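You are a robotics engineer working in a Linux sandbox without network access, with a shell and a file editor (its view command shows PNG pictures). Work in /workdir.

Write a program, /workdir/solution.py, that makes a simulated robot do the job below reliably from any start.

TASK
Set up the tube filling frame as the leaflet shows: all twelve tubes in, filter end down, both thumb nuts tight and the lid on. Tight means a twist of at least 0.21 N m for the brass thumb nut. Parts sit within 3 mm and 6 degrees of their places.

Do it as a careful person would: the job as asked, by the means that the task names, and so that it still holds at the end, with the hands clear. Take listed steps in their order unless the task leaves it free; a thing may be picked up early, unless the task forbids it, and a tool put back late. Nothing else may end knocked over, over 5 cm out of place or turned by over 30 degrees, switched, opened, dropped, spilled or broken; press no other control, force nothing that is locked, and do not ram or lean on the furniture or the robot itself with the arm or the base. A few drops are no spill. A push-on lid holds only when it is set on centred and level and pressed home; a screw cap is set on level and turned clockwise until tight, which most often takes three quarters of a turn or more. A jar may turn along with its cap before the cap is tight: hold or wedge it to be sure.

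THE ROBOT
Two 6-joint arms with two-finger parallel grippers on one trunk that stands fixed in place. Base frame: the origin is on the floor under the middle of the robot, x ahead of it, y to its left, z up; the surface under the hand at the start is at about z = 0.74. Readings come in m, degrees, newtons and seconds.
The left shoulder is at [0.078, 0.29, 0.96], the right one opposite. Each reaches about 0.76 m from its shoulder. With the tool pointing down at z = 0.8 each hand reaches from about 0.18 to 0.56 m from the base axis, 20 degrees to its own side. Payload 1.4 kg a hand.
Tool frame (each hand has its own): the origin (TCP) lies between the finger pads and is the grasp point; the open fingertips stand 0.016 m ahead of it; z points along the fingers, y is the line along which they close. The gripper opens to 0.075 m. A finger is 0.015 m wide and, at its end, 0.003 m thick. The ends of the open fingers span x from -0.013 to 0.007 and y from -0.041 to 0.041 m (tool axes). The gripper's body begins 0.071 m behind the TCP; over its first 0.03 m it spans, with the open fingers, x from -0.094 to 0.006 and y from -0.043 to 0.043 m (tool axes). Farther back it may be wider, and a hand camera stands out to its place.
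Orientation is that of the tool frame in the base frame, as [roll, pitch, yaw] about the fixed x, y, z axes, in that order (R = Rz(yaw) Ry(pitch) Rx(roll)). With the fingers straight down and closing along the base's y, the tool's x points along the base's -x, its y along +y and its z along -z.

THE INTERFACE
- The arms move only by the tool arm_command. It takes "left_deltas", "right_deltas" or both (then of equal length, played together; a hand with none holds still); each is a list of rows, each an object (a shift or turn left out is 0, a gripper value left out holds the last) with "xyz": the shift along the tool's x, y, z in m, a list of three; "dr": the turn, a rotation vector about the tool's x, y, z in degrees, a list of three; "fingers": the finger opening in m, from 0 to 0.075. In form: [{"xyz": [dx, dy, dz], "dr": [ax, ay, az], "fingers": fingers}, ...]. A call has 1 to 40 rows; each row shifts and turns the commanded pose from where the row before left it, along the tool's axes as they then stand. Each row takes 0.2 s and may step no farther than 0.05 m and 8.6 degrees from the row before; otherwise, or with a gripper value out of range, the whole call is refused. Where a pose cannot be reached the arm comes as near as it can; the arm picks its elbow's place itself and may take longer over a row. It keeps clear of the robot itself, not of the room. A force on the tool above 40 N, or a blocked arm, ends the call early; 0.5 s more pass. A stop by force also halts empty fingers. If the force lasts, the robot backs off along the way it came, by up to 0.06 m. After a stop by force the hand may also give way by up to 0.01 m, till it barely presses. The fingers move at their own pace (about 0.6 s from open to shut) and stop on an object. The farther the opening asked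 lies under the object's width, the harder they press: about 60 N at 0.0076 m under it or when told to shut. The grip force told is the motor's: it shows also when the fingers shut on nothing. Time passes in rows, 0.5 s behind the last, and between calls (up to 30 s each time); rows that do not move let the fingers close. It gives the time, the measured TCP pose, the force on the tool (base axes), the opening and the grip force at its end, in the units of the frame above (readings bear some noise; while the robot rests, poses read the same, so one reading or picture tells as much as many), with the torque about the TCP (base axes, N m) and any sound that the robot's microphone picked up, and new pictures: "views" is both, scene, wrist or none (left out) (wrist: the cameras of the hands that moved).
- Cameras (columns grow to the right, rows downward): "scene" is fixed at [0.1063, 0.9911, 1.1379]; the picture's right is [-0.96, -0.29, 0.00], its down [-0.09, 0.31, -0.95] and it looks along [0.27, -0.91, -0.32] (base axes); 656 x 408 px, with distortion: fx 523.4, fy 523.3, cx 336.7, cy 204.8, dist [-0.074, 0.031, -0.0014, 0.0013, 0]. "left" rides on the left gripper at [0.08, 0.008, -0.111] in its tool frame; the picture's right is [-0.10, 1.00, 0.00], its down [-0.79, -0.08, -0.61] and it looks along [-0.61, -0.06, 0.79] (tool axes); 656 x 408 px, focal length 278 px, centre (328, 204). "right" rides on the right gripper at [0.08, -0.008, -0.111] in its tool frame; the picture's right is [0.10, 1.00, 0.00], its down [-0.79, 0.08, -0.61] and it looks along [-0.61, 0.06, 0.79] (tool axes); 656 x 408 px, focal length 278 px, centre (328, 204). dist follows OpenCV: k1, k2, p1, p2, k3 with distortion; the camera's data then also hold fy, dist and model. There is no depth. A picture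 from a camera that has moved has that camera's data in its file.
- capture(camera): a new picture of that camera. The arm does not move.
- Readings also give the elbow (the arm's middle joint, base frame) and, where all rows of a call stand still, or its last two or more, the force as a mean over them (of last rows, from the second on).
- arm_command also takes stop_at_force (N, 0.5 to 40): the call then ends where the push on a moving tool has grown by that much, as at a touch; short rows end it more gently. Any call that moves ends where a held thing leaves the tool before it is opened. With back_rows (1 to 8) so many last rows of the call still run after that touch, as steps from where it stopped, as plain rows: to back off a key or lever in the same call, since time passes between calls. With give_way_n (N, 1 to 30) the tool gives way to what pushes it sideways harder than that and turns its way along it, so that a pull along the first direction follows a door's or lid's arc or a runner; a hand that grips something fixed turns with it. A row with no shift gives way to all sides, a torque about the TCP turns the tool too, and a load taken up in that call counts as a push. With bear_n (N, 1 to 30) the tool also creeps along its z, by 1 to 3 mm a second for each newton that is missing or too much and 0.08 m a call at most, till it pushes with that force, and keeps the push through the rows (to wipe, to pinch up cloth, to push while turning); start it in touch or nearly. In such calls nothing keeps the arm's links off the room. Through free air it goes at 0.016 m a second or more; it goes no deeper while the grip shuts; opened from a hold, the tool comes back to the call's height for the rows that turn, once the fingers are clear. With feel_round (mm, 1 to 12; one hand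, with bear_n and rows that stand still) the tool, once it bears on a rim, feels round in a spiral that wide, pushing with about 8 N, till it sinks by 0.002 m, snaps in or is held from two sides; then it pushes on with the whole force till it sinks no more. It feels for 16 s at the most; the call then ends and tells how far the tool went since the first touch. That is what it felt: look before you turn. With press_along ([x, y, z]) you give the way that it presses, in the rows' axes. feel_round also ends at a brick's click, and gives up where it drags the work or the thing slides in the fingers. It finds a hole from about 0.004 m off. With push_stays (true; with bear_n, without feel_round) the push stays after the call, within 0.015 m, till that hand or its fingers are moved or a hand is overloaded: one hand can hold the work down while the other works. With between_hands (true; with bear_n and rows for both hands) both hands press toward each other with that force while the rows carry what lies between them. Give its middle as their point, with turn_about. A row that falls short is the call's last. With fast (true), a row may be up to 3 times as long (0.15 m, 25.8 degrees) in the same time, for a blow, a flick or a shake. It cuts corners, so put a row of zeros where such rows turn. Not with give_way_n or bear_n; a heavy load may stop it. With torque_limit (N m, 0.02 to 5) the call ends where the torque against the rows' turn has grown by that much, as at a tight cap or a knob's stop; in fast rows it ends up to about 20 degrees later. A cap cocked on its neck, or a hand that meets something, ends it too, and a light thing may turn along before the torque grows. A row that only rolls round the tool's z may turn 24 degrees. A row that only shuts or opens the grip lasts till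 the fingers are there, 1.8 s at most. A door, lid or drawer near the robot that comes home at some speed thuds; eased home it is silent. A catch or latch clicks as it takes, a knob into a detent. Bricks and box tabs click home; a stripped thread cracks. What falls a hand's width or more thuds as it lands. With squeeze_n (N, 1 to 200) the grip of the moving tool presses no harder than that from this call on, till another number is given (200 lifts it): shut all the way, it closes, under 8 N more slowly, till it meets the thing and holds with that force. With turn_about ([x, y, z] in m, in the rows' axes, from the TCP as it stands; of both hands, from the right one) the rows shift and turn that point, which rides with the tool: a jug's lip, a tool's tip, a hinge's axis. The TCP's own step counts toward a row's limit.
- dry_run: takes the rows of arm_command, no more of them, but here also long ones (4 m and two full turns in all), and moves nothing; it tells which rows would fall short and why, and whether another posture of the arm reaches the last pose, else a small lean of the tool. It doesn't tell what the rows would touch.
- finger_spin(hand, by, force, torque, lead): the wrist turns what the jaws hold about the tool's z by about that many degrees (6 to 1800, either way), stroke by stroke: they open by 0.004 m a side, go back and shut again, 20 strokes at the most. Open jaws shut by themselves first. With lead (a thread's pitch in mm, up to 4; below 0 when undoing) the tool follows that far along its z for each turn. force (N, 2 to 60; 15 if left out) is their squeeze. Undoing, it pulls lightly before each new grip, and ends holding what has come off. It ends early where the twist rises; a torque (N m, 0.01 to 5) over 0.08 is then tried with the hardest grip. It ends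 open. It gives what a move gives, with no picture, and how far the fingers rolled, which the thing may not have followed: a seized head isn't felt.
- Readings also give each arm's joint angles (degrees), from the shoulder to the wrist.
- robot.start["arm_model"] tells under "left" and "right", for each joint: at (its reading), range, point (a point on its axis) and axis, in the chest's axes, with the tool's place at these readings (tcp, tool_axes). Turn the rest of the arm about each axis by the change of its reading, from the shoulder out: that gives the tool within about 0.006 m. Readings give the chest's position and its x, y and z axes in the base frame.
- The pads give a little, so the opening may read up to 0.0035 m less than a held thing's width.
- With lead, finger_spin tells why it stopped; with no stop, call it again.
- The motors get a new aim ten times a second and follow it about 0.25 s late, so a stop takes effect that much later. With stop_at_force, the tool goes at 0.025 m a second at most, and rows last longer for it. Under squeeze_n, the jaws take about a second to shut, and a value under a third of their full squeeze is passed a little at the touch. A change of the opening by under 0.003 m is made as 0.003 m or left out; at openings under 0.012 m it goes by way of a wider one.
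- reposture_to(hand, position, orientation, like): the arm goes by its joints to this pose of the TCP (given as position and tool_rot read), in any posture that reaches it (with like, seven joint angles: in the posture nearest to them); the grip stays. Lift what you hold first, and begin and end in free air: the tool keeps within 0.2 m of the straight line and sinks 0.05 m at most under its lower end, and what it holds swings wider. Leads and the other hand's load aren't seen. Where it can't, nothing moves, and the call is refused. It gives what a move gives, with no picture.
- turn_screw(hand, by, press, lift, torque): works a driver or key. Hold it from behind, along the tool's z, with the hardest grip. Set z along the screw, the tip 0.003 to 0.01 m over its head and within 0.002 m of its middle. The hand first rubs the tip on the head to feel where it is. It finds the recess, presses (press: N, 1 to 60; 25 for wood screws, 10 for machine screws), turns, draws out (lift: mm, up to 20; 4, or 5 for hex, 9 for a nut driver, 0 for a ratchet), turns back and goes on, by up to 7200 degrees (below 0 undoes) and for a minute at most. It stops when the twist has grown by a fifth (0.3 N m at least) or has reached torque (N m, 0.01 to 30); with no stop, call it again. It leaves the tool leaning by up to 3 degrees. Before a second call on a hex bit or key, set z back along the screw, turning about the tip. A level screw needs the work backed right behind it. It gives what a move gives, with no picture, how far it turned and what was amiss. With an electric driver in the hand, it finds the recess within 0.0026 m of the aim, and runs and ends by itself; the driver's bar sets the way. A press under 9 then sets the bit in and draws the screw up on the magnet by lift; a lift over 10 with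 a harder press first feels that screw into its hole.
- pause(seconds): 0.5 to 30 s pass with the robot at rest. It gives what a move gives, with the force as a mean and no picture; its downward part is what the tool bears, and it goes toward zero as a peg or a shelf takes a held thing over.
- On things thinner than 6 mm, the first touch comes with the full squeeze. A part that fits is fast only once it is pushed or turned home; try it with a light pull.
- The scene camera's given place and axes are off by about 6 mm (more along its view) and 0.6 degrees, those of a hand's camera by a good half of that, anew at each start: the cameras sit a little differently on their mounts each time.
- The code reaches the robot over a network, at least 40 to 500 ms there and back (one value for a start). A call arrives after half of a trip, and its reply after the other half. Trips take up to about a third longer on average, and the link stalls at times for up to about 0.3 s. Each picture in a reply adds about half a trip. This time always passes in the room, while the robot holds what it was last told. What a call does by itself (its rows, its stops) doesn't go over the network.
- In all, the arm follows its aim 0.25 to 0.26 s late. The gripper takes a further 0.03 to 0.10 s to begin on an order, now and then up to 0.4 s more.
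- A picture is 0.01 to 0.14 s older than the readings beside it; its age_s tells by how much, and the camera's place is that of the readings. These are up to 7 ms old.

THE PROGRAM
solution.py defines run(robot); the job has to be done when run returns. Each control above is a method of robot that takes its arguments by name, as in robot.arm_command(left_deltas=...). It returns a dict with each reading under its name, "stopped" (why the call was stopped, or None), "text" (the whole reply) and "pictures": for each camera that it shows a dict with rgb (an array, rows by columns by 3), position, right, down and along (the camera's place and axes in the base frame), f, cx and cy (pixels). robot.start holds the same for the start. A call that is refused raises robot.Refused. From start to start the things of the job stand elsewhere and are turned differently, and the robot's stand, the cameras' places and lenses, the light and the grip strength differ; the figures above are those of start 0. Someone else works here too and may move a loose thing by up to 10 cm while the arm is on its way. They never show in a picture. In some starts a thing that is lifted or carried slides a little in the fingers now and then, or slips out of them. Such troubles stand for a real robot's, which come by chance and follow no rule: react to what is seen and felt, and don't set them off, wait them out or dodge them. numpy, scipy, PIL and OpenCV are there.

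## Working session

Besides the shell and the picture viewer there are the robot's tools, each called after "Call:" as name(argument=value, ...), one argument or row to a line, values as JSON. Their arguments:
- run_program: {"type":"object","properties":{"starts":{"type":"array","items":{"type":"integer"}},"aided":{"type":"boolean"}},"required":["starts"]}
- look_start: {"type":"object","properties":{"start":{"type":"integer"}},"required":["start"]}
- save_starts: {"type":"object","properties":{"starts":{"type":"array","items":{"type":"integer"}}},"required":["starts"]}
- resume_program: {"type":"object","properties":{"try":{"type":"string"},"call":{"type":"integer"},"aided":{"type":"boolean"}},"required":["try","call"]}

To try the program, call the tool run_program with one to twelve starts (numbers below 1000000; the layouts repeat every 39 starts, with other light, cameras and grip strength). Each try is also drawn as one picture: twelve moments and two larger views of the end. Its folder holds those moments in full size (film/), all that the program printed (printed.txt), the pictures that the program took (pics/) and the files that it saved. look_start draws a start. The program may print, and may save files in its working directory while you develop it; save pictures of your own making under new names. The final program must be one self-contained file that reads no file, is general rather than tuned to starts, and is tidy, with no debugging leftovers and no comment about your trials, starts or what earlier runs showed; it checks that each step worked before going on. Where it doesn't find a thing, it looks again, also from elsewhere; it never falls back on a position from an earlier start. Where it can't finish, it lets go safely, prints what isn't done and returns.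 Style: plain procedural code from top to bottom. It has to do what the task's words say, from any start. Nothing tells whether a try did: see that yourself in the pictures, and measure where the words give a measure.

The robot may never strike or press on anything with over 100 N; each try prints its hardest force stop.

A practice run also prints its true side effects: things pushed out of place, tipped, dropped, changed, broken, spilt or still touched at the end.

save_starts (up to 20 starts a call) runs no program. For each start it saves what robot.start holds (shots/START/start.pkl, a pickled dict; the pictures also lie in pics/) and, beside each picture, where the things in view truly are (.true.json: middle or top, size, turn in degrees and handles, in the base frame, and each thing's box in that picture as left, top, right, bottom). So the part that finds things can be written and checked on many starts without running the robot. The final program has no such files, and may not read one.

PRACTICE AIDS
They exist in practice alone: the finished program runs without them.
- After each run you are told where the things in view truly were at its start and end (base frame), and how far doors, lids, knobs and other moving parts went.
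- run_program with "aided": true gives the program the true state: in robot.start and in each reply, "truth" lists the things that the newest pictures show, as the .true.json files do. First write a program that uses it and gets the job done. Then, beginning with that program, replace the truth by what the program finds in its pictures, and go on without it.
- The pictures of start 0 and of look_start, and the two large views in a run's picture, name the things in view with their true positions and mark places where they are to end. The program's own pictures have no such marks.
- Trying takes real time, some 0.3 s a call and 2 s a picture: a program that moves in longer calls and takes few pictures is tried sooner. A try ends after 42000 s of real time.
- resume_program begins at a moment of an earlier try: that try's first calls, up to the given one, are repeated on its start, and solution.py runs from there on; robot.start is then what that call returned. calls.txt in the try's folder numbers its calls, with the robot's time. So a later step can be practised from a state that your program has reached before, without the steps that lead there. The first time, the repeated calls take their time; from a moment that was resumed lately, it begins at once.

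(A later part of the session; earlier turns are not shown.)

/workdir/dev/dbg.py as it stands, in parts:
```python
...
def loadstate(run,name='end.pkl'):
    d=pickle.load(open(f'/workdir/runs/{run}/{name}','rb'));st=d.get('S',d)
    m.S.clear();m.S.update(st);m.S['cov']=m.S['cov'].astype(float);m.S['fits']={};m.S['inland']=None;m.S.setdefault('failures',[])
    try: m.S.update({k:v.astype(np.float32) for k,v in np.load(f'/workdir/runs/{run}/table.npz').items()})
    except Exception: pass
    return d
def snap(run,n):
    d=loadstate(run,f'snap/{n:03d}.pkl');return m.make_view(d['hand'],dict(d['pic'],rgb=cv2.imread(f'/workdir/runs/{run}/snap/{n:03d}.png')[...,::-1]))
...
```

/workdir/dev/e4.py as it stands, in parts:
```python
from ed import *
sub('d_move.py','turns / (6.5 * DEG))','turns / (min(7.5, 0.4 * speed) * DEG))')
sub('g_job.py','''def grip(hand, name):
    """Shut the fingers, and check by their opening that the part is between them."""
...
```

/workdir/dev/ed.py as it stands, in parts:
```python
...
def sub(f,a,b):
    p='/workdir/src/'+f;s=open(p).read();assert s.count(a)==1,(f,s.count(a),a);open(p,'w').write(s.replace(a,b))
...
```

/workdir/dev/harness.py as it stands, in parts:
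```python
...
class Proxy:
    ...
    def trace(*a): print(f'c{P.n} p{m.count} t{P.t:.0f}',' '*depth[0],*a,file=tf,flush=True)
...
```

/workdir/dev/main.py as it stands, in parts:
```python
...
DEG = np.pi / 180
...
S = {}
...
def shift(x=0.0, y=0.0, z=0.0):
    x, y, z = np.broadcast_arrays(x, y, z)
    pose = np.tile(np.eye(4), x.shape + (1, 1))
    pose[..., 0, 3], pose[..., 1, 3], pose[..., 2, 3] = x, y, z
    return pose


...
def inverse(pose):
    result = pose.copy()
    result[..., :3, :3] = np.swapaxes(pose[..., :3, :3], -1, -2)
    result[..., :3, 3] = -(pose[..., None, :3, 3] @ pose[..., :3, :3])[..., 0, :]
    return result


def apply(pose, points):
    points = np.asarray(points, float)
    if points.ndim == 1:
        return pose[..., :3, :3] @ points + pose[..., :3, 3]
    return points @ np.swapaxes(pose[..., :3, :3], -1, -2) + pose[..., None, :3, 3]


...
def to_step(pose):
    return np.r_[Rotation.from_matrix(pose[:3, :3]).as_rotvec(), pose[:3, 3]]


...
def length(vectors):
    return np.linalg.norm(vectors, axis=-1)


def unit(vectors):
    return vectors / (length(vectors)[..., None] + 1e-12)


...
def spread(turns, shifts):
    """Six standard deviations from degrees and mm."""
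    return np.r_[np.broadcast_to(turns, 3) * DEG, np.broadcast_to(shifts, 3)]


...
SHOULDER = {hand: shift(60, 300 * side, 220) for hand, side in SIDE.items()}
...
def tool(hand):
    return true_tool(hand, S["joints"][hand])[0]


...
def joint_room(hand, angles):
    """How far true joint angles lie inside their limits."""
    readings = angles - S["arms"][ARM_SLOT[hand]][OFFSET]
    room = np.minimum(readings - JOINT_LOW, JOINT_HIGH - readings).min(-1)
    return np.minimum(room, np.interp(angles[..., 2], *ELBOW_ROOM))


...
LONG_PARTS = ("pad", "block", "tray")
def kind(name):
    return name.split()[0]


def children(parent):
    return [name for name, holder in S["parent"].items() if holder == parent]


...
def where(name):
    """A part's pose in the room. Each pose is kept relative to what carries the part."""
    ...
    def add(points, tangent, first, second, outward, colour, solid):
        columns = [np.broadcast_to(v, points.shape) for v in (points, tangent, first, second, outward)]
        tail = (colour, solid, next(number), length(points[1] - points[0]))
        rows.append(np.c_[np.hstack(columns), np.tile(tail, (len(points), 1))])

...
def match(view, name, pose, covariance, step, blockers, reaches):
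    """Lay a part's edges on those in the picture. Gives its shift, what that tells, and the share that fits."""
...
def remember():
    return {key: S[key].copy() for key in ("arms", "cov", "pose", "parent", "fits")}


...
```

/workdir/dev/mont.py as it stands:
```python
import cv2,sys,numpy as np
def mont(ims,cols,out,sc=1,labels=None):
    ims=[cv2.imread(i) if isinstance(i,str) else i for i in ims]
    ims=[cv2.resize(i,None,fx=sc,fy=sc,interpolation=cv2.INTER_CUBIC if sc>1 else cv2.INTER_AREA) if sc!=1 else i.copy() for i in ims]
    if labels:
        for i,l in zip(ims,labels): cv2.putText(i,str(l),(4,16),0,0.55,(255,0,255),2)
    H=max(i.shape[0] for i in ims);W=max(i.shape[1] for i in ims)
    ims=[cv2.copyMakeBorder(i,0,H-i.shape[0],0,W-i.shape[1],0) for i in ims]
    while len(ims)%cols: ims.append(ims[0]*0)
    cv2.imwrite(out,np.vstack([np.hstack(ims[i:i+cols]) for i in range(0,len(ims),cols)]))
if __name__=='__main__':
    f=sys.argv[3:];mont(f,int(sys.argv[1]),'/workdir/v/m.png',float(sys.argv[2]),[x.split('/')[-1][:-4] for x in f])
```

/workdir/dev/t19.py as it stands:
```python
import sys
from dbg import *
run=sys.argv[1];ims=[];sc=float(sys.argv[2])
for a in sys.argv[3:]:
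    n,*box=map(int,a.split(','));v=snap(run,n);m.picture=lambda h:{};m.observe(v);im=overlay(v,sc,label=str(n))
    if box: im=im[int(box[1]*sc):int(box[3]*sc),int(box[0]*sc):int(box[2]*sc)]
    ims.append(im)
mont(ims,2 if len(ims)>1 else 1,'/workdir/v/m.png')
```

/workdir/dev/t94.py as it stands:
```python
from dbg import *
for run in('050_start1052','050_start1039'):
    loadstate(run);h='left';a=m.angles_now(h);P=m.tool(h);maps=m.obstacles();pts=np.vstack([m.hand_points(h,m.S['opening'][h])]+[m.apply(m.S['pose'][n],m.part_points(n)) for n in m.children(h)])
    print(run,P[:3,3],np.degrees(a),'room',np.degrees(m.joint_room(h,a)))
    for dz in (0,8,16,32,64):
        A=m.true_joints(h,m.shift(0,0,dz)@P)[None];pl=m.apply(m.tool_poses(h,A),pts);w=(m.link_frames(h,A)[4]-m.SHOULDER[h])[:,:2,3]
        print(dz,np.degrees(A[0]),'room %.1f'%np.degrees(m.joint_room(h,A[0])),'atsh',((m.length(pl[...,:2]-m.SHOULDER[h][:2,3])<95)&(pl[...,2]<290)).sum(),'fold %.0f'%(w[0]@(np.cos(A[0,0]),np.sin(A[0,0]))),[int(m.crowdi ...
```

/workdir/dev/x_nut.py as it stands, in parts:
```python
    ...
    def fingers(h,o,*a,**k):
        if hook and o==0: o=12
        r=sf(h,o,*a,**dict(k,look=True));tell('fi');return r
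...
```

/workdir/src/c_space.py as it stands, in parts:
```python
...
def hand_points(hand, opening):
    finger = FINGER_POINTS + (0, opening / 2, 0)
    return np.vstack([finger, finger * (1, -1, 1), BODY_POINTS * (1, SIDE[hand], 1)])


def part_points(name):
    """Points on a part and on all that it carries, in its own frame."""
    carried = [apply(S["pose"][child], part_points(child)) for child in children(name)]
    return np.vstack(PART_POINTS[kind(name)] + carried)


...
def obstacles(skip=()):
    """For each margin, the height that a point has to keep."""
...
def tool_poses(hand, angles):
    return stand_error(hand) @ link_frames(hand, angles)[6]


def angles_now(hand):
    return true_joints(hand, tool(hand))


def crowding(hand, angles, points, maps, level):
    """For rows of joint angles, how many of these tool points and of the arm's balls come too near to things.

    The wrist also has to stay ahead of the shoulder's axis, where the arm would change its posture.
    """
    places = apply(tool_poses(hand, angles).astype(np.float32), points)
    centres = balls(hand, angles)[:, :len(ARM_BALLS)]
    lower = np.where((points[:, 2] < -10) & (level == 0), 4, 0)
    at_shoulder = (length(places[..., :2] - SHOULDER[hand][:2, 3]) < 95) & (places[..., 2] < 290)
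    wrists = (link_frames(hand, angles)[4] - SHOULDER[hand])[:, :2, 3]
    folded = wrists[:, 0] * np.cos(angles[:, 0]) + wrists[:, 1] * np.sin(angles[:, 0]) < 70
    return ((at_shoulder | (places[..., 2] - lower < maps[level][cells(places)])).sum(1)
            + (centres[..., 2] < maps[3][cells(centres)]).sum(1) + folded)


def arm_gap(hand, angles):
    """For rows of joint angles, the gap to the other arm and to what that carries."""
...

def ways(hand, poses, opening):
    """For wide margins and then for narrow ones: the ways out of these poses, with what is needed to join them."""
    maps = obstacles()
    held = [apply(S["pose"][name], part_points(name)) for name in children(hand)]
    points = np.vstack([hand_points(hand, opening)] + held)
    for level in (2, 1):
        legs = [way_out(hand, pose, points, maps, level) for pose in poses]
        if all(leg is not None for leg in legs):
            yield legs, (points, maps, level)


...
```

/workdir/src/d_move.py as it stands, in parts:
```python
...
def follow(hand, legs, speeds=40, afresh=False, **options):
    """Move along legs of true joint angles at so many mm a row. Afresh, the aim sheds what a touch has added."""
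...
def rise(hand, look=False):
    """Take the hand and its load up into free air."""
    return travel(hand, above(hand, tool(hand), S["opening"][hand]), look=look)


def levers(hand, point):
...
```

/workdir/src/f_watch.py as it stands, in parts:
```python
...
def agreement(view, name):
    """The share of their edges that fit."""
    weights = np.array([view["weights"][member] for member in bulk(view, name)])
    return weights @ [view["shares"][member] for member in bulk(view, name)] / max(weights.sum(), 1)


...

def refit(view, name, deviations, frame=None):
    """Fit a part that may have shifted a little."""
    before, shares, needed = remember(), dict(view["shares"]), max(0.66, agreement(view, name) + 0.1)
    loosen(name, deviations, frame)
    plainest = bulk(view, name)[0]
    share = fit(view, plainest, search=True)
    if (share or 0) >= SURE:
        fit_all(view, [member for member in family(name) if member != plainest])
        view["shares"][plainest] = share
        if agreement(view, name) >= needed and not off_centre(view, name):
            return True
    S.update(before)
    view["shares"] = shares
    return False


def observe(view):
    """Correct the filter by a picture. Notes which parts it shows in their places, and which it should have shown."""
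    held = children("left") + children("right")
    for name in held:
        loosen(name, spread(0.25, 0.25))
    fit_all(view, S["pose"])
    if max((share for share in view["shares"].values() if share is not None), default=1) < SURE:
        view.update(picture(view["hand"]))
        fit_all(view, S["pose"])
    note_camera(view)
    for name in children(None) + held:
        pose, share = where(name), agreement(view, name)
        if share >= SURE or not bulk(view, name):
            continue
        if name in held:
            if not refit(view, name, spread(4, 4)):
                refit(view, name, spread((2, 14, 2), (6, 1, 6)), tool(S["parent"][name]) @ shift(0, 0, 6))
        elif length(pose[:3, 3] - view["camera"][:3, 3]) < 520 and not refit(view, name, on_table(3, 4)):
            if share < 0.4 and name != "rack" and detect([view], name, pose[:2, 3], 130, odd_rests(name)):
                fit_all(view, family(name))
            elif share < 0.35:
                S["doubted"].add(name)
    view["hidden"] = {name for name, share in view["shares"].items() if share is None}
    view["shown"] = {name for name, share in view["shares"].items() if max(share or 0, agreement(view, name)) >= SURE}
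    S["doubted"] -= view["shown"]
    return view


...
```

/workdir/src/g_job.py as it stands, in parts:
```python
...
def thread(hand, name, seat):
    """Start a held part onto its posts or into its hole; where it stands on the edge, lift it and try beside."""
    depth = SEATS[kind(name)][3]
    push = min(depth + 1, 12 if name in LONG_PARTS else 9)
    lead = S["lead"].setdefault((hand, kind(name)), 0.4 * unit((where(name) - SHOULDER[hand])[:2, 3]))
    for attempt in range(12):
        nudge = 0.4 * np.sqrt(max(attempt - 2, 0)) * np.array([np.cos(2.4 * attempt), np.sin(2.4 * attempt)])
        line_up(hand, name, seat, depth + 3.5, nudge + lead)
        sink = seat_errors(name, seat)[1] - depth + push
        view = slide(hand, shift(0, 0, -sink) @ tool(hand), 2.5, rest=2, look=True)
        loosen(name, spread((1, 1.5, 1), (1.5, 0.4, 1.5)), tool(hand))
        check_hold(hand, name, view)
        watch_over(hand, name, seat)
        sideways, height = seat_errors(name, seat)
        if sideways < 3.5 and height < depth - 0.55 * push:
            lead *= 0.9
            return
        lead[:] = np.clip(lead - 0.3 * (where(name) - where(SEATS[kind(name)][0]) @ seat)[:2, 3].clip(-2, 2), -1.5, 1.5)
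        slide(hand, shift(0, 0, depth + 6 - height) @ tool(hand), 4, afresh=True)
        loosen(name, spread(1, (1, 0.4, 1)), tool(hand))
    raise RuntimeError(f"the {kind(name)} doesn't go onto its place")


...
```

```bash
cd /workdir/dev; export PYTHONPATH=.:$PYTHONPATH; python3 t94.py; sed -n 86,194p ../src/a_core.py; cat ../src/h_end.py; sed -n 1,12p ../src/c_space.py; tail -12 ../runs/050_start1052/trace.txt; tail -22 ../runs/050_start1039/trace.txt
```

```text
050_start1052 [184.56 321.82 292.42] [ 11.27 -52.7  124.74  72.43   2.8    3.73] room 9.61473006452142
0 [ 11.27 -52.7  124.74  72.43   2.8    3.73] room 9.6 atsh 0 fold 68 [1, 1, 1]
8 [ 11.28 -51.69 122.56  73.59   2.81   3.74] room 8.5 atsh 0 fold 68 [1, 1, 1]
16 [ 11.3  -50.66 120.36  74.76   2.81   3.75] room 7.3 atsh 0 fold 68 [1, 1, 1]
32 [ 11.32 -48.55 115.86  77.16   2.83   3.77] room 4.9 atsh 0 fold 68 [1, 1, 1]
64 [ 11.37 -44.07 106.39  82.15   2.86   3.81] room -0.1 atsh 0 fold 68 [1, 1, 1]
050_start1039 [404.39  64.37 172.73] [-42.84  48.5   54.52  85.04  -8.87  52.9 ] room 1.029014333491508
0 [-42.84  48.5   54.52  85.04  -8.87  52.9 ] room 1.0 atsh 0 fold 460 [2, 12, 67]
8 [-42.82  48.61  52.51  86.94  -8.87  52.92] room -0.9 atsh 0 fold 460 [2, 6, 47]
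16 [-42.81  48.82  50.32  88.92  -8.88  52.94] room -2.9 atsh 0 fold 460 [0, 6, 37]
32 [-42.77  49.61  45.23  93.21  -8.88  52.97] room -7.1 atsh 0 fold 460 [0, 0, 16]
64 [-42.71  54.19  29.23 104.62  -8.89  53.03] room -18.6 atsh 0 fold 460 [0, 0, 0]


# ---------------------------------------------------------------- arms

SHOULDER = {hand: shift(60, 300 * side, 220) for hand, side in SIDE.items()}
LINKS = (shift(), shift(20), shift(0, 0, 264), shift(-60, 0, 245), shift(0, 0, 74), shift())
AXES = (2, 1, 1, 1, 0, 2)
WRIST_TO_TCP = shift(44, 0, 166.3)
JOINT_LOW = np.array([-125, -80, -90, -84, -84, -113]) * DEG
JOINT_HIGH = np.array([125, 112, 165, 84, 84, 113]) * DEG
# near the straight arm a degree of the elbow gives little reach, so there it counts for less room
ELBOW_ROOM = np.array([(-60, 14, 22, 31.5, 52, 165), (-120, -5.5, -4, 0, 16, 129)]) * DEG
LINK_MASSES = [(1, (0, 0, 130), 1.4), (2, (-50, 0, 120), 1.0), (3, (20, 0, 50), 0.45), (4, (0, 0, 30), 0.4),
               (5, (5, 0, 80), 0.65)]
OFFSET, SAG, STAND, MOUNT, PLAY = (slice(i, i + 6) for i in range(0, 30, 6))
ARM_SLOT = {"left": slice(0, 30), "right": slice(30, 60)}
PLAY_SPREAD = np.array([0.08, 0.07, 0.07, 0.14, 0.14, 0.22]) * DEG
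ARM_MEAN = np.r_[np.array([0, 0.3, 0, 0, 0, 0, 0, 0.04, 0.04, 0.65, 0.9, 0.3, 0, -0.85, 0]) * DEG, np.zeros(15)]
ARM_SPREAD = np.r_[np.array([1, 0.6, 0.8, 3, 2, 3, 0.01, 0.04, 0.04, 0.3, 0.4, 0.3]) * DEG,
                   spread(0.3, (8, 5, 3)), spread(0.35, 4), PLAY_SPREAD]


def azimuth(hand, pose):
    return np.arctan2(*(pose - SHOULDER[hand])[1::-1, 3])


def link_frames(hand, joints):
    frames, pose = [], SHOULDER[hand]
    for i in range(6):
        pose = pose @ LINKS[i] @ turn(AXES[i], joints[..., i])
        frames.append(pose)
    return frames + [pose @ WRIST_TO_TCP]


def ideal_joints(hand, pose):
    """Joint angles of a faultless arm for tool poses. Out of reach, the elbow's angle falls on below its range."""
    wrist = inverse(SHOULDER[hand]) @ pose @ inverse(WRIST_TO_TCP)
    pan = np.arctan2(wrist[..., 1, 3], wrist[..., 0, 3])
    local = turn(2, -pan) @ wrist
    pitch = np.arctan2(local[..., 0, 2], local[..., 2, 2]) % (2 * np.pi)
    out, up = local[..., 0, 3] - 20 - 74 * np.sin(pitch), local[..., 2, 3] - 74 * np.cos(pitch)
    upper, fore = 264, np.hypot(60, 245)
    cosine = (out ** 2 + up ** 2 - upper ** 2 - fore ** 2) / (2 * upper * fore)
    bend = np.arccos(cosine.clip(-1, 1))
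    shoulder = np.arctan2(out, up) - np.arctan2(fore * np.sin(bend), upper + fore * np.cos(bend))
    elbow = bend + np.arctan2(60, 245) - np.maximum(cosine - 1, 0)
    return np.stack([pan, shoulder, elbow, pitch - shoulder - elbow, -np.arcsin(local[..., 1, 2].clip(-1, 1)),
                     np.arctan2(local[..., 1, 0], local[..., 1, 1])], -1)


def gravity_torques(hand, joints, masses):
    frames, torques = link_frames(hand, joints), np.zeros(6)
    origins, axes = np.array(frames)[:6, :3, 3], np.array(frames)[range(6), :3, AXES]
    for link, point, mass in masses:
        levers = apply(frames[link], point) - origins
        torques[:link + 1] += 0.00981 * mass * (levers[:, 0] * axes[:, 1] - levers[:, 1] * axes[:, 0])[:link + 1]
    return torques


def loads(hand):
    return [(6, S["pose"][name][:3, 3], MASS[kind(name)]) for name in children(hand)]


def weight_torques(hand, joints):
    return gravity_torques(hand, joints, LINK_MASSES + loads(hand))


def stand_error(hand):
    return SHOULDER[hand] @ to_pose(S["arms"][ARM_SLOT[hand]][STAND]) @ inverse(SHOULDER[hand])


def true_tool(hand, joints):
    """The tool's true pose at these joint readings, and how it depends on the filter's state."""
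    errors, torques, stand = S["arms"][ARM_SLOT[hand]], weight_torques(hand, joints), stand_error(hand)
    frames = [stand @ f for f in link_frames(hand, joints + errors[OFFSET] + errors[SAG] * torques + errors[PLAY])]
    axes = np.array([frames[i][:3, AXES[i]] for i in range(6)])
    twists = np.c_[axes, np.cross([f[:3, 3] for f in frames[:6]], axes)].T
    jacobian = np.zeros((6, len(S["cov"])))
    jacobian[:, ARM_SLOT[hand]] = np.c_[twists, twists * torques, adjoint(SHOULDER[hand]), np.zeros((6, 6)), twists]
    return frames[6], jacobian


def true_camera(view):
    hand = view["hand"]
    pose, jacobian = true_tool(hand, view["joints"])
    pose = pose @ S["mount"][hand] @ to_pose(S["arms"][ARM_SLOT[hand]][MOUNT])
    jacobian[:, ARM_SLOT[hand]][:, MOUNT] = adjoint(pose)
    return pose, jacobian


def tool(hand):
    return true_tool(hand, S["joints"][hand])[0]


def true_joints(hand, poses):
    return ideal_joints(hand, inverse(stand_error(hand)) @ poses)


def joint_room(hand, angles):
    """How far true joint angles lie inside their limits."""
    readings = angles - S["arms"][ARM_SLOT[hand]][OFFSET]
    room = np.minimum(readings - JOINT_LOW, JOINT_HIGH - readings).min(-1)
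    return np.minimum(room, np.interp(angles[..., 2], *ELBOW_ROOM))


def readings_at(hand, angles):
    errors = S["arms"][ARM_SLOT[hand]]
    joints = angles - errors[OFFSET] - errors[PLAY]
    return joints - errors[SAG] * weight_torques(hand, joints)


# ---------------------------------------------------------------- nuts, lid and the whole job

TRAY_PLATE, PITCH, STROKE_OPENING = 9, 1.25, 39
# torques in N m, as read: of a nut that is down, and the most that the wrist's friction takes
DOWN_TWIST, MOST_FRICTION = 0.15, 0.13
# torques beyond that friction: the aim, what will do where the grip slips, and the limit
TWIST, LEAST_TWIST, TWIST_LIMIT = 0.32, 0.25, 0.55


def stroke_plan(name):
    """The longest clockwise turn that a hand can give a nut: its cost, the hand, and the tool's poses about the nut.

    A nearly straight arm holds its height badly, so it is only used where nothing else will do.
    """
    maps, centre, plans = obstacles([name]), upright(name), [(np.inf, None, None)]
    for hand, tilt, (least_bend, toll) in itertools.product(SIDE, (0, 8, 16, 25, 35, 45), ((47, 0), (41, 1), (0, 3))):
        tools = turn(2, azimuth(hand, centre) + np.arange(100, -101, -5) * DEG) @ gripping(-2, 16.5, 0, tilt)
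        angles = true_joints(hand, centre @ tools)
        good = ((pose_costs(hand, centre @ tools, STROKE_OPENING, maps) < IMPOSSIBLE)
                & (joint_room(hand, angles) > 3 * DEG) & (angles[:, 2] > least_bend * DEG))
        tools = tools[max(np.split(np.arange(len(good)), np.flatnonzero(~good)), key=len)[1:]]
        if len(tools) > 6 and pose_costs(hand, shift(0, 0, 40) @ centre @ tools[len(tools) // 2]) < IMPOSSIBLE:
            plans.append((30 / len(tools) + tilt / 40 + toll, hand, tools))
    return min(plans, key=lambda plan: plan[0])


def nut_gap(name):
    return (where(name) - where("tray"))[2, 3] - TRAY_PLATE


def swing(hand, name, tools, end, speed=40, **options):
    """Turn the hand about a nut, from the nearest of these poses to the one with this number."""
    start = (tools[:, :3, :3] * tool(hand)[:3, :3]).sum((1, 2)).argmax()
    numbers = np.r_[np.arange(start, end, 1 if end > start else -1)[1:], end]
    angles = true_joints(hand, upright(name) @ tools[numbers])
    return follow(hand, [np.vstack([angles_now(hand), angles])], speed, **options)


def stroke(hand, name, tools, enough=None):
    """Grip a nut and turn it. Gives how far the hand turned, and the torques that it felt.

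    A light grip turns it in one go, and slips once it is down. Where a torque is asked for, a firm grip turns it
    step by step, till that has been felt twice.
    """
    observe(swing(hand, name, tools, 0, look=True, rest=2))
    for _ in range(3):
        settle(hand, upright(name) @ tools[0], within=1.2)
        if abs(upright(name) @ tools[0] - tool(hand))[2, 3] < 3:
            break
    grip(hand, name, bool(enough))
    start, twists = tool(hand), [0]
    try:
        for end in range(1, len(tools)) if enough else [len(tools) - 1]:
            swing(hand, name, tools, end, 5 if enough else 40, torque_limit=TWIST_LIMIT)
            twists.append(S["reply"][hand + "_torque"][2])
            if enough and sorted(twists)[-2] > enough:
                break
    except RuntimeError:
        twists.append(TWIST_LIMIT * ("torque" in (S["reply"]["stopped"] or "")))
    set_fingers(hand, STROKE_OPENING, 3)
    turned = (heading(start) - heading(tool(hand)) + 0.5) % (2 * np.pi) - 0.5
    S["pose"][name][2, 3] -= np.clip(nut_gap(name), 0, PITCH * max(turned, 0) / (2 * np.pi))
    loosen(name, spread(0, (0, 0, 0.5)))
    return turned, twists[1:]


def run_down(hand, name, tools):
    """Turn a nut till it is felt or seen to be down. Gives the torque that the wrist's friction took."""
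    left, twists = np.inf, []
    while left > 0 and not (twists and twists[-1] > DOWN_TWIST and nut_gap(name) < 1):
        turned, felt = stroke(hand, name, tools)
        left, twists = min(left - max(turned, 0.5), 2 * np.pi * (nut_gap(name) / PITCH + 1.5)), twists + felt
    return min(np.median(twists), MOST_FRICTION)


def tighten(name):
    """Screw a nut down, first putting it back if it has come off. Gives whether it is tight on the tray."""
    if not advance(name):
        return False
    _, hand, tools = stroke_plan(name)
    if hand is None:
        raise RuntimeError("no hand can turn the nut")
    middle = len(tools) // 2
    make_room(hand, upright(name) @ tools)
    if not approach(hand, name, inverse(where(name)) @ upright(name) @ tools[middle], STROKE_OPENING):
        return False
    come_down(hand, upright(name) @ tools[middle])
    friction, twists = run_down(hand, name, tools), [0]
    for _ in range(2 + 80 // len(tools)):
        twists = sorted(twists + stroke(hand, name, tools, friction + TWIST)[1])
        if twists[-2] > friction + TWIST:
            break
    observe(swing(hand, name, tools, middle, look=True, rest=2))
    rise(hand)
    if twists[-2] < friction + LEAST_TWIST or nut_gap(name) > 2:
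        raise RuntimeError("the nut doesn't come tight")
    return True


def assemble(done):
    """Do the leaflet's steps, and note each one that is done."""
    if "survey" not in done:
        survey()
        done.append("survey")
    for step in STEPS[len(done):]:
        if step == "base":
            persist(station_base)
        elif step.startswith("tight"):
            persist(tighten, step[6:])
        else:
            persist(advance, next_tube() if kind(step) == "tube" else step)
        done.append(step)


def withdraw(hand):
    """Set down what a hand still holds, and take it away from the work."""
    free_hand(hand)
    set_down_strays(children(OTHER[hand]))
    park(hand)


STEPS = ["survey", "base", "pad", "block"] + TUBES + SLEEVES + ["tray"] + NUTS + ["tight " + n for n in NUTS] + ["lid"]


def run(robot):
    begin(robot)
    done = []
    try:
        assemble(done)
    except MISHAPS as mishap:
        print("Giving up:", mishap, "- not done:", ", ".join(STEPS[len(done):]))
    for hand in sorted(SIDE, key=children, reverse=True):
        try:
            withdraw(hand)
        except MISHAPS as mishap:
            print(f"The {hand} hand isn't clear:", mishap)
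# ---------------------------------------------------------------- free space

CELL, GRID_CORNER, GRID_SHAPE = 2.0, np.array([-100.0, -800.0]), (550, 850)
GRID = np.dstack([*(GRID_CORNER[:, None, None] + CELL * np.indices(GRID_SHAPE)), np.zeros(GRID_SHAPE)])
# margins sideways and upward: for grasps, for narrow ways, for wide ways, and round the centres of the arm's balls
MARGINS = ((4, 0.9), (12, 12), (24, 25), (56, 55))
SMALL_PARTS_TOP = 60
HAND_BALLS = np.array([(-44, 0, -120, 45), (-45, 0, -60, 68), (-12, 0, -10, 45), (45, 0, -120, 25), (88, 0, -120, 25)])
BALL_RADII = np.r_[[radius for _, _, radius in ARM_BALLS], HAND_BALLS[:, 3]]


def cells(points):
c206 p65 t428   recover
c206 p65 t428    RAISE no free air over the left hand's goal
c206 p65 t428   PRINT Trying again: no free air over the left hand's goa
c206 p65 t428   recover
c206 p65 t428    RAISE no free air over the left hand's goal
c206 p65 t428   PRINT Trying again: no free air over the left hand's goa
c206 p65 t428   recover
c206 p65 t428    RAISE no free air over the left hand's goal
c206 p65 t428   PRINT Trying again: no free air over the left hand's goa
c206 p65 t428   recover
c206 p65 t428    RAISE no free air over the left hand's goal
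c206 p65 t428   PRINT Trying again: no free air over the left hand's goa
c237 p73 t502   PRINT Trying again: the left arm can't reach there
c237 p73 t502   recover
c237 p73 t502    RAISE no free air over the left hand's goal
c237 p73 t502   PRINT Trying again: no free air over the left hand's goa
c237 p73 t502   recover
c237 p73 t502    RAISE no free air over the left hand's goal
c237 p73 t502   PRINT Trying again: no free air over the left hand's goa
c237 p73 t502   recover
c237 p73 t502    RAISE no free air over the left hand's goal
c237 p73 t502   PRINT Trying again: no free air over the left hand's goa
c237 p73 t502   recover
c237 p73 t502    RAISE no free air over the left hand's goal
c237 p73 t502   PRINT Trying again: no free air over the left hand's goa
c237 p73 t502   recover
c237 p73 t502    RAISE no free air over the left hand's goal
c237 p73 t502   PRINT Trying again: no free air over the left hand's goa
c237 p73 t502   recover
c237 p73 t502    RAISE no free air over the left hand's goal
c237 p73 t502   PRINT Trying again: no free air over the left hand's goa
c237 p73 t502   recover
c237 p73 t502    RAISE no free air over the left hand's goal
c237 p73 t502   PRINT Trying again: no free air over the left hand's goa
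```

```bash
cd /workdir/dev; export PYTHONPATH=.:$PYTHONPATH; cat ed.py; cat > /tmp/e1.py <<'EOF'
from ed import *
sub('c_space.py','''    lower = np.where((points[:, 2] < -10) & (level == 0), 4, 0)
    at_shoulder = (length(places[..., :2] - SHOULDER[hand][:2, 3]) < 95) & (places[..., 2] < 290)
''','''    lower, wide = np.where((points[:, 2] < -10) & (level == 0), 4, 0), 12 * (level == 2)
    at_shoulder = (length(places[..., :2] - SHOULDER[hand][:2, 3]) < 95 + wide) & (places[..., 2] < 290 + wide)
''')
sub('c_space.py','np.sin(angles[:, 0]) < 70\n','np.sin(angles[:, 0]) < 70 + wide\n')
sub('c_space.py','''def ways(hand, poses, opening):
    """For wide margins and then for narrow ones: the ways out of these poses, with what is needed to join them."""
    maps = obstacles()
    held = [apply(S["pose"][name], part_points(name)) for name in children(hand)]
    points = np.vstack([hand_points(hand, opening)] + held)
''','''def load_points(hand, opening):
    """Points of a hand and of what it holds, in the tool's frame."""
    held = [apply(S["pose"][name], part_points(name)) for name in children(hand)]
    return np.vstack([hand_points(hand, opening)] + held)


def escape(hand):
    """For a hand with no plain way up: the steepest of many short joint moves that end in free air."""
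    maps, points, start = obstacles(), load_points(hand, S["opening"][hand]), angles_now(hand)
    legs = np.linspace(start, start + S["random"].normal(0, (3, 8, 12, 8, 3, 3), (3000, 6)) * DEG, 10, axis=1)
    rooms = joint_room(hand, legs)
    legs = legs[(rooms.min(1) > min(rooms[0, 0], 0) - 0.2 * DEG) & (rooms[:, -1] > 2 * DEG)]
    steps = apply(tool_poses(hand, legs[:, 1]), points[::20]) - apply(tool(hand), points[::20])
    for leg in legs[np.argsort(-unit(steps)[..., 2].min(1))]:
        if crowding(hand, leg[-1:], points, maps, 1)[0] == 0:
            touching, gaps = crowding(hand, leg, points, maps, 0), arm_gap(hand, leg)
            if touching.max() == touching[0] and gaps.min() > min(60, gaps[0] - 1):
                return leg
    raise RuntimeError(f"no free air over the {hand} hand")


def ways(hand, poses, opening):
    """For wide margins and then for narrow ones: the ways out of these poses, with what is needed to join them."""
    maps, points = obstacles(), load_points(hand, opening)
''')
sub('d_move.py','''    """Take the hand and its load up into free air."""
''','''    """Take the hand and its load up into free air."""
    if not any(ways(hand, [tool(hand)], S["opening"][hand])):
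        follow(hand, [escape(hand)], 8, afresh=True)
''')
EOF
python3 /tmp/e1.py; python3 -c "import build"; cat > t97.py <<'EOF'
from dbg import *
for run in('050_start1052','050_start1039'):
  for k in range(3):
    loadstate(run);h='left';m.S['random']=np.random.default_rng(k);t=time.time()
    print(run,any(m.ways(h,[m.tool(h)],m.S['opening'][h])))
    leg=m.escape(h);P=m.tool_poses(h,leg)
    print(np.degrees(leg[-1]-leg[0]),P[-1,:3,3]-P[0,:3,3],np.degrees(m.to_step(m.inverse(P[0])@P[-1])[:3]),np.degrees(m.joint_room(h,leg[-1])),time.time()-t, any(m.ways(h,[P[-1]],m.S['opening'][h])))
EOF
python3 t97.py
```

```text
import re
def sub(f,a,b):
    p='/workdir/src/'+f;s=open(p).read();assert s.count(a)==1,(f,s.count(a),a);open(p,'w').write(s.replace(a,b))
def fn(f,name,new):
    """replace a whole top-level function"""
    p='/workdir/src/'+f;s=open(p).read();k=re.search(r'^def '+name+r'\(.*?(?=^\S|\Z)',s[:],re.S|re.M) if 0 else None
    i=s.index('\ndef '+name+'(')+1;j=re.compile(r'\n\n\n(?=\S)|\n*\Z').search(s,i)
    open(p,'w').write(s[:i]+new.strip('\n')+s[j.start():] if new.strip() else s[:i]+s[j.end():])
050_start1052 False
[  5.85   8.71 -18.51   6.87   4.61   1.33] [11.1   4.19 71.03] [ 0.82 -3.41 -3.07] 2.7458292459244857 0.15503215789794922 True
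050_start1052 False
[  6.32  10.79 -20.86   6.76   1.65   1.85] [15.83 16.29 78.75] [-2.46 -3.42 -2.97] 2.8573607978335738 0.1517467498779297 True
050_start1052 False
[ -1.02   9.18 -18.27   7.4   -2.82  -2.32] [ 9.1   5.71 66.92] [-2.29 -1.57 -1.45] 2.212094808575229 0.14663958549499512 True
050_start1039 False
[-0.92 -9.21  2.29 -1.06 -2.21  1.35] [-0.13 -0.98 56.35] [-7.8  -2.93  0.87] 2.0867768440566543 0.10404753684997559 True
050_start1039 False
[  1.25 -13.24  -2.16  -1.95   2.51  -3.72] [ 7.39 -8.32 97.31] [-11.68 -12.64  -7.23] 2.976051582794981 0.10415291786193848 True
050_start1039 False
[  0.63 -10.43  -0.47  -1.89  -1.31  -2.05] [10.59 -1.45 74.47] [-10.64  -6.72  -4.79] 2.9214064622187235 0.1038515567779541 True
```

```bash
cd /workdir/dev; export PYTHONPATH=.:$PYTHONPATH; grep -l "doesn't go onto" ../runs/*/trace.txt | tr '\n' ' '; cat > /tmp/e2.py <<'EOF'
from ed import *
sub('f_watch.py','''def refit(view, name, deviations, frame=None):
    """Fit a part that may have shifted a little."""
    before, shares, needed = remember(), dict(view["shares"]), max(0.66, agreement(view, name) + 0.1)
''','''def refit(view, name, deviations, frame=None, slid=0):
    """Fit a part that may have shifted a little, after it has slid this far along its length."""
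    before, shares, needed = remember(), dict(view["shares"]), max(0.66, agreement(view, name) + 0.1)
    S["pose"][name] = S["pose"][name] @ shift(slid)
''')
sub('f_watch.py','''def observe(view):
''','''def refit_held(view, name):
    """Fit a part that has shifted or swung in the fingers. How far a long one has slid shows only to the other hand."""
    hand = S["parent"][name]
    changes = [(spread(4, 4),), (spread((2, 14, 2), (6, 1, 6)), tool(hand) @ shift(0, 0, 6))]
    if name in LONG_PARTS and hand != view["hand"]:
        changes += [(spread((1, 3, 1), (8, 1, 3)), None, slid) for slid in (28, -28, 56, -56, 84, -84)]
    for change in changes:
        if refit(view, name, *change):
            return


def observe(view):
''')
sub('f_watch.py','''            if not refit(view, name, spread(4, 4)):
                refit(view, name, spread((2, 14, 2), (6, 1, 6)), tool(S["parent"][name]) @ shift(0, 0, 6))
''','''            refit_held(view, name)
''')
sub('g_job.py','''    raise RuntimeError(f"the {kind(name)} doesn't go onto its place")''','''    S["doubted"].add(name)
    raise RuntimeError(f"the {kind(name)} doesn't go onto its place")''')
EOF
python3 /tmp/e2.py; python3 -c "import build"; grep -n "p5[0-9] \|p6[0-9] " ../runs/050_start1039/trace.txt | cut -c1-170 | head -50
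cat > t98.py <<'EOF'
from dbg import *
import sys
run=sys.argv[1]
for n in map(int,sys.argv[2:]):
    v=snap(run,n);held=m.children('left')+m.children('right');p0={k:m.S['pose'][k].copy() for k in held}
    m.observe(v)
    for k in held: print(n,v['hand'],k,m.S['parent'][k],v['shares'][k],m.to_step(m.inverse(p0[k])@m.S['pose'][k])*np.r_[[57.3]*3,1,1,1])
EOF
python3 t98.py 050_start1039 $(seq 51 72)
```

```text
../runs/027_start1/trace.txt ../runs/037_start220/trace.txt 97:c185 p50 t430     see l 11 bad: s2 
98:c189 p50 t437    grip left block
99:c190 p50 t439     = None open 56.3 grip 58.1 F [6.2, 0.2, 1.5] T [0.02, 0.23, -0.08]
100:c192 p51 t442     see l 13 bad: s2 t11  held block ok [616.2 417.5 111.5]
101:c192 p51 t442   put_in_frame left block
102:c194 p52 t453     see l 3 bad:   held block ok [401.   72.8 179.2]
103:c194 p52 t453    watch_over left block <0,0,24>
104:c195 p53 t458      see r 14 bad: block t1 t5  held block BAD [401.3  72.3 179.3]
105:c196 p53 t460    thread left block <0,0,24>
106:c199 p54 t462      see l 3 bad:   held block ok [405.6  69.4 153.7]
107:c199 p54 t462     watch_over left block <0,0,24>
108:c200 p55 t462       see r 13 bad: block t1 tray  held block BAD [405.6  69.4 153.7]
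109:c202 p56 t464      see l 3 bad:   held block ok [405.4  69.1 154.8]
110:c202 p56 t464      err block [0.2 0.5 3.3] side 1.1 top 3.7 F [ 5.5 -1.1 -4.6]
111:c203 p57 t467      see l 3 bad:   held block ok [405.5  66.9 140. ]
112:c203 p57 t467     watch_over left block <0,0,24>
113:c204 p58 t467       see r 13 bad: block tray  held block BAD [405.5  66.9 140. ]
114:c204 p58 t467      err block [  1.5  -1.3 -11.6] side 2.8 top -0.6 F [ 4.8 -0.1  3.2]
115:c208 p59 t473      see l 3 bad:   held block ok [406.5  68.9 155.5]
116:c208 p59 t473     watch_over left block <0,0,24>
117:c209 p60 t473       see r 13 bad: block t5 t8 tray  held block BAD [406.5  68.9 155.5]
118:c211 p61 t474      see l 3 bad:   held block ok [404.8  70.2 154.5]
119:c217 p62 t479      see l 3 bad:   held block ok [405.7  68.9 154. ]
120:c219 p63 t480      see l 3 bad:   held block ok [405.4  68.7 154.8]
121:c219 p63 t480      err block [0.5 0.1 3.2] side 0.6 top 3.3 F [ 4.7 -1.1 -3.9]
122:c220 p64 t483      see l 3 bad:   held block ok [403.4  68.6 142.7]
123:c220 p64 t483     watch_over left block <0,0,24>
124:c221 p65 t483       see r 13 bad: block tray  held block BAD [403.4  68.6 142.7]
125:c221 p65 t483      err block [-1.2 -1.1 -8.9] side 3.1 top -1.6 F [3.4 0.6 4.5]
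126:c225 p66 t488      see l 3 bad: nut2  held block ok [406.2  69.3 155.6]
127:c225 p66 t488     watch_over left block <0,0,24>
128:c226 p67 t488       see r 15 bad: block tray  held block BAD [406.2  69.3 155.6]
129:c226 p67 t488      err block [0.8 1.  4. ] side 1.8 top 4.4 F [-0.  -0.4 -2.1]
130:c227 p68 t491      see l 2 bad:   held block ok [406.7  68.3 141.5]
131:c227 p68 t491     watch_over left block <0,0,24>
132:c228 p69 t491       see r 13 bad: block tray  held block BAD [406.7  68.3 141.5]
133:c228 p69 t491      err block [  1.8   0.4 -10.1] side 2.3 top -2.2 F [-6.5  0.9  4.5]
51 left block left 0.7353848210532933 [-2.11  1.25 -0.31 -6.61 -1.76  2.53]
52 left block left 0.7203911231412211 [-0.03  0.1   0.08 -0.11 -0.04  0.04]
53 right block left 0.7503048154741147 [ 0.01  0.1   0.14 57.3  -1.12  2.13]
54 left block left 0.7253481945589616 [ 0.1   0.17  0.07 -0.07  0.02  0.03]
55 right block left 0.8084019301076758 [-0.27  0.55  0.41 56.9  -0.6   0.86]
56 left block left 0.7353241295527851 [ 0.05  0.04 -0.01 -0.    0.02 -0.01]
57 left block left 0.75822611586309 [ 1.76 -5.51 -0.18  1.76  0.61 -1.07]
58 right block left 0.8020245955274296 [-0.37  0.41  0.55 56.17 -1.38  1.53]
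59 left block left 0.7618388091709264 [ 0.01  0.03  0.01 -0.05  0.01  0.01]
60 right block left 0.8021162554552931 [-0.06  0.07 -0.09 56.89 -0.16  1.03]
61 left block left 0.7618360623641648 [-0.02 -0.02  0.01  0.01 -0.01 -0.03]
62 left block left 0.7514845766612903 [-0.04  0.03 -0.   -0.04  0.01  0.04]
63 left block left 0.751485738609314 [-0.04  0.02 -0.   -0.01 -0.02  0.02]
64 left block left 0.7393062774352914 [ 0.12 -3.72  0.32  1.15 -0.04 -0.81]
65 right block left 0.8367941364463298 [-0.21 -0.17 -0.07 55.92 -0.49  1.76]
66 left block left 0.7173452401431653 [ 0.05 -0.01  0.01  0.02  0.02 -0.  ]
67 right block left 0.8428962653649978 [-0.29  0.07  0.04 56.16 -0.17  0.38]
68 left block left 0.7234026170156674 [-0.02 -4.09 -0.02  1.27 -0.   -0.87]
69 right block left 0.8187384106809584 [-0.4   0.23  0.62 55.88 -1.84  2.59]
70 left block left 0.7293017731241801 [ 0.   -0.19  0.    0.05  0.   -0.04]
71 right block left 0.8501707097183231 [-0.15 -0.08 -0.03 56.29 -0.07  0.64]
72 left block left 0.7073170731707317 [ 0.16 -4.47 -0.01  1.34  0.08 -0.95]
```

```bash
cd /workdir/dev; export PYTHONPATH=.:$PYTHONPATH; cat > t99.py <<'EOF'
from dbg import *
import glob,re,os
for f in sorted(glob.glob('../runs/04[0-9]_*/trace.txt')+glob.glob('../runs/050_*/trace.txt')):
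    run=f.split('/')[2]
    if run=='050_start1039': continue
    for l in open(f):
        k=re.match(r'c\d+ p(\d+) .*see (\w) .*held (pad|block|tray) BAD',l)
        if not k or not os.path.exists(f'../runs/{run}/snap/{int(k[1]):03d}.pkl'): continue
        try: v=snap(run,int(k[1]))
        except Exception as e: print(run,'x',e);continue
        n=k[3]
        if m.S['parent'].get(n) in (v['hand'],None,'base'): continue
        p0=m.S['pose'][n].copy();m.observe(v)
        print(run,k[1],n,round(v['shares'][n] or 0,2),m.to_step(m.inverse(p0)@m.S['pose'][n])*np.r_[[57.3]*3,1,1,1],flush=True)
EOF
timeout 550 python3 t99.py | tail -70
```

```text
040_start196 200 tray 0 [ 0. -0. -0.  0.  0.  0.]
040_start210 35 block 0.57 [-0. -0. -0.  0. -0. -0.]
040_start213 43 block 0.59 [-0.  0. -0. -0. -0. -0.]
041_start225 70 block 0.59 [-0.  0.  0.  0. -0.  0.]
045_start241 42 block 0.59 [-0. -0.  0.  0. -0.  0.]
045_start244 45 block 0.59 [-0.  0. -0. -0.  0.  0.]
045_start268 169 tray 0.45 [0. 0. 0. 0. 0. 0.]
045_start274 36 block 0.59 [ 0. -0. -0. -0.  0.  0.]
047_start318 45 block 0.55 [ 0.    0.    0.    0.    0.   -0.01]
047_start326 46 block 0.56 [-0.    0.   -0.    0.   -0.   -0.01]
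048_start335 32 block 0.55 [ 0. -0.  0.  0.  0. -0.]
050_start1034 57 block 0.54 [-0. -0.  0. -0. -0. -0.]
050_start1051 49 block 0.42 [ 0.    0.   -0.    0.01 -0.   -0.01]
```

```bash
cd /workdir/dev; export PYTHONPATH=.:$PYTHONPATH; sed -n 1,70p ../runs/050_start1026/trace.txt | cut -c1-150; ls ../runs/050_start1026/ck; python3 t19.py 050_start1026 1 17 18 19 20 21 22
```

```text
c17 p16 t67  persist station_base
c17 p16 t67   tow_or_clear base ((-112,[-0.5  0.9],#13),(112,[-0.5 -0.9],#11),(112,[-1.  -0.3],#11)) (sleeve 1)
c17 p16 t67    pick left sleeve 1 (<-5,0,55>,<-5,0,55>)
c19 p17 t92      see l 15 bad:  
c22 p17 t99     grip left sleeve 1
c23 p17 t103      = None open 21.3 grip 15.9 F [-1.2, 0.3, 2.5] T [-0.03, 0.0, 0.02]
c25 p18 t107      see l 15 bad:   held sleeve 1 ok [411.7  49.5  85.6]
c25 p18 t107    put_on_table left sleeve 1 {} #550
c26 p18 t114       ! heard: thud | stopped in row 26 (left hand): the held thing left the tool; the commanded pose is now the measured one
c26 p18 t114     RAISE stopped in row 26 (left hand): the held thing left the tool; the comma
c26 p18 t114   PRINT Trying again: stopped in row 26 (left hand): the h
c26 p18 t114   recover
c26 p18 t114    forget sleeve 1
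c28 p18 t116   search sleeve 1
c29 p19 t119     see l 8 bad:  
c30 p20 t121     see l 15 bad: s2 t1 tray 
c30 p20 t121    detect (,) sleeve 1 [448.3 416.8] 170 ()
c30 p20 t121     = 0
c31 p21 t125     see l 11 bad:  
c31 p21 t125    detect (,,) sleeve 1 [448.3 416.8] 170 ()
c31 p21 t125     = 0
c32 p22 t128     see l 14 bad:  
c32 p22 t128    detect (,,,) sleeve 1 [448.3 416.8] 220 ()
c32 p22 t128     = 0
c33 p23 t133     see l 4 bad:  
c33 p23 t133    detect (,,,) sleeve 1 [448.3 416.8] 280 ()
c33 p23 t133     = 0
c34 p24 t136     see l 12 bad:  
c34 p24 t136    detect (,,,) sleeve 1 [448.3 416.8] 360 ()
c34 p24 t136     = 0
c35 p25 t141     see r 9 bad:  
c35 p25 t141    detect (,,,) sleeve 1 [448.3 416.8] 760 ()
c35 p25 t141     = 0
c36 p26 t144     see r 15 bad:  
c36 p26 t144    detect (,,,) sleeve 1 [448.3 416.8] 760 ()
c36 p26 t144     = 0.7
c36 p26 t144    confirm sleeve 1
c37 p27 t149     detect ({}) sleeve 1 [ 320.1 -122.2] 130 ()
c37 p27 t149      = 0
c37 p27 t149      see r 9 bad: s1 
c38 p28 t151     detect ({}) sleeve 1 [ 320.  -122.2] 130 ()
c38 p28 t151      = 0
c38 p28 t151      see r 12 bad: s1 
c38 p28 t151     forget sleeve 1
c39 p29 t155     see l 9 bad:  
c39 p29 t155    detect (,,,) sleeve 1 [448.3 416.8] 760 ()
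c39 p29 t155     = 0.8
c39 p29 t155    confirm sleeve 1
c40 p30 t160     detect ({}) sleeve 1 [ 321.2 -118.6] 130 ()
c40 p30 t160      = 0
c40 p30 t160      see r 2 bad: s1 
c41 p31 t164     detect ({}) sleeve 1 [ 321.  -118.6] 130 ()
c41 p31 t164      = 0
c41 p31 t164      see r 17 bad: s1 
c41 p31 t164     forget sleeve 1
c42 p32 t168     see l 11 bad:  
c42 p32 t168    detect (,,,) sleeve 1 [448.3 416.8] 760 ()
c42 p32 t168     = 0.7
c42 p32 t168    confirm sleeve 1
c43 p33 t172     detect ({}) sleeve 1 [ 320.9 -121.4] 130 ()
c43 p33 t172      = 0
c43 p33 t172      see r 11 bad: s1 
c44 p34 t175     detect ({}) sleeve 1 [ 320.9 -121.4] 130 ()
c44 p34 t175      = 0
c44 p34 t175      see r 17 bad: base s1 
c44 p34 t175     forget sleeve 1
c45 p35 t182     see r 4 bad:  
c45 p35 t182    detect (,,,) sleeve 1 [448.3 416.8] 760 ()
c45 p35 t182     = 0.73
c45 p35 t182    confirm sleeve 1
17.pkl
```

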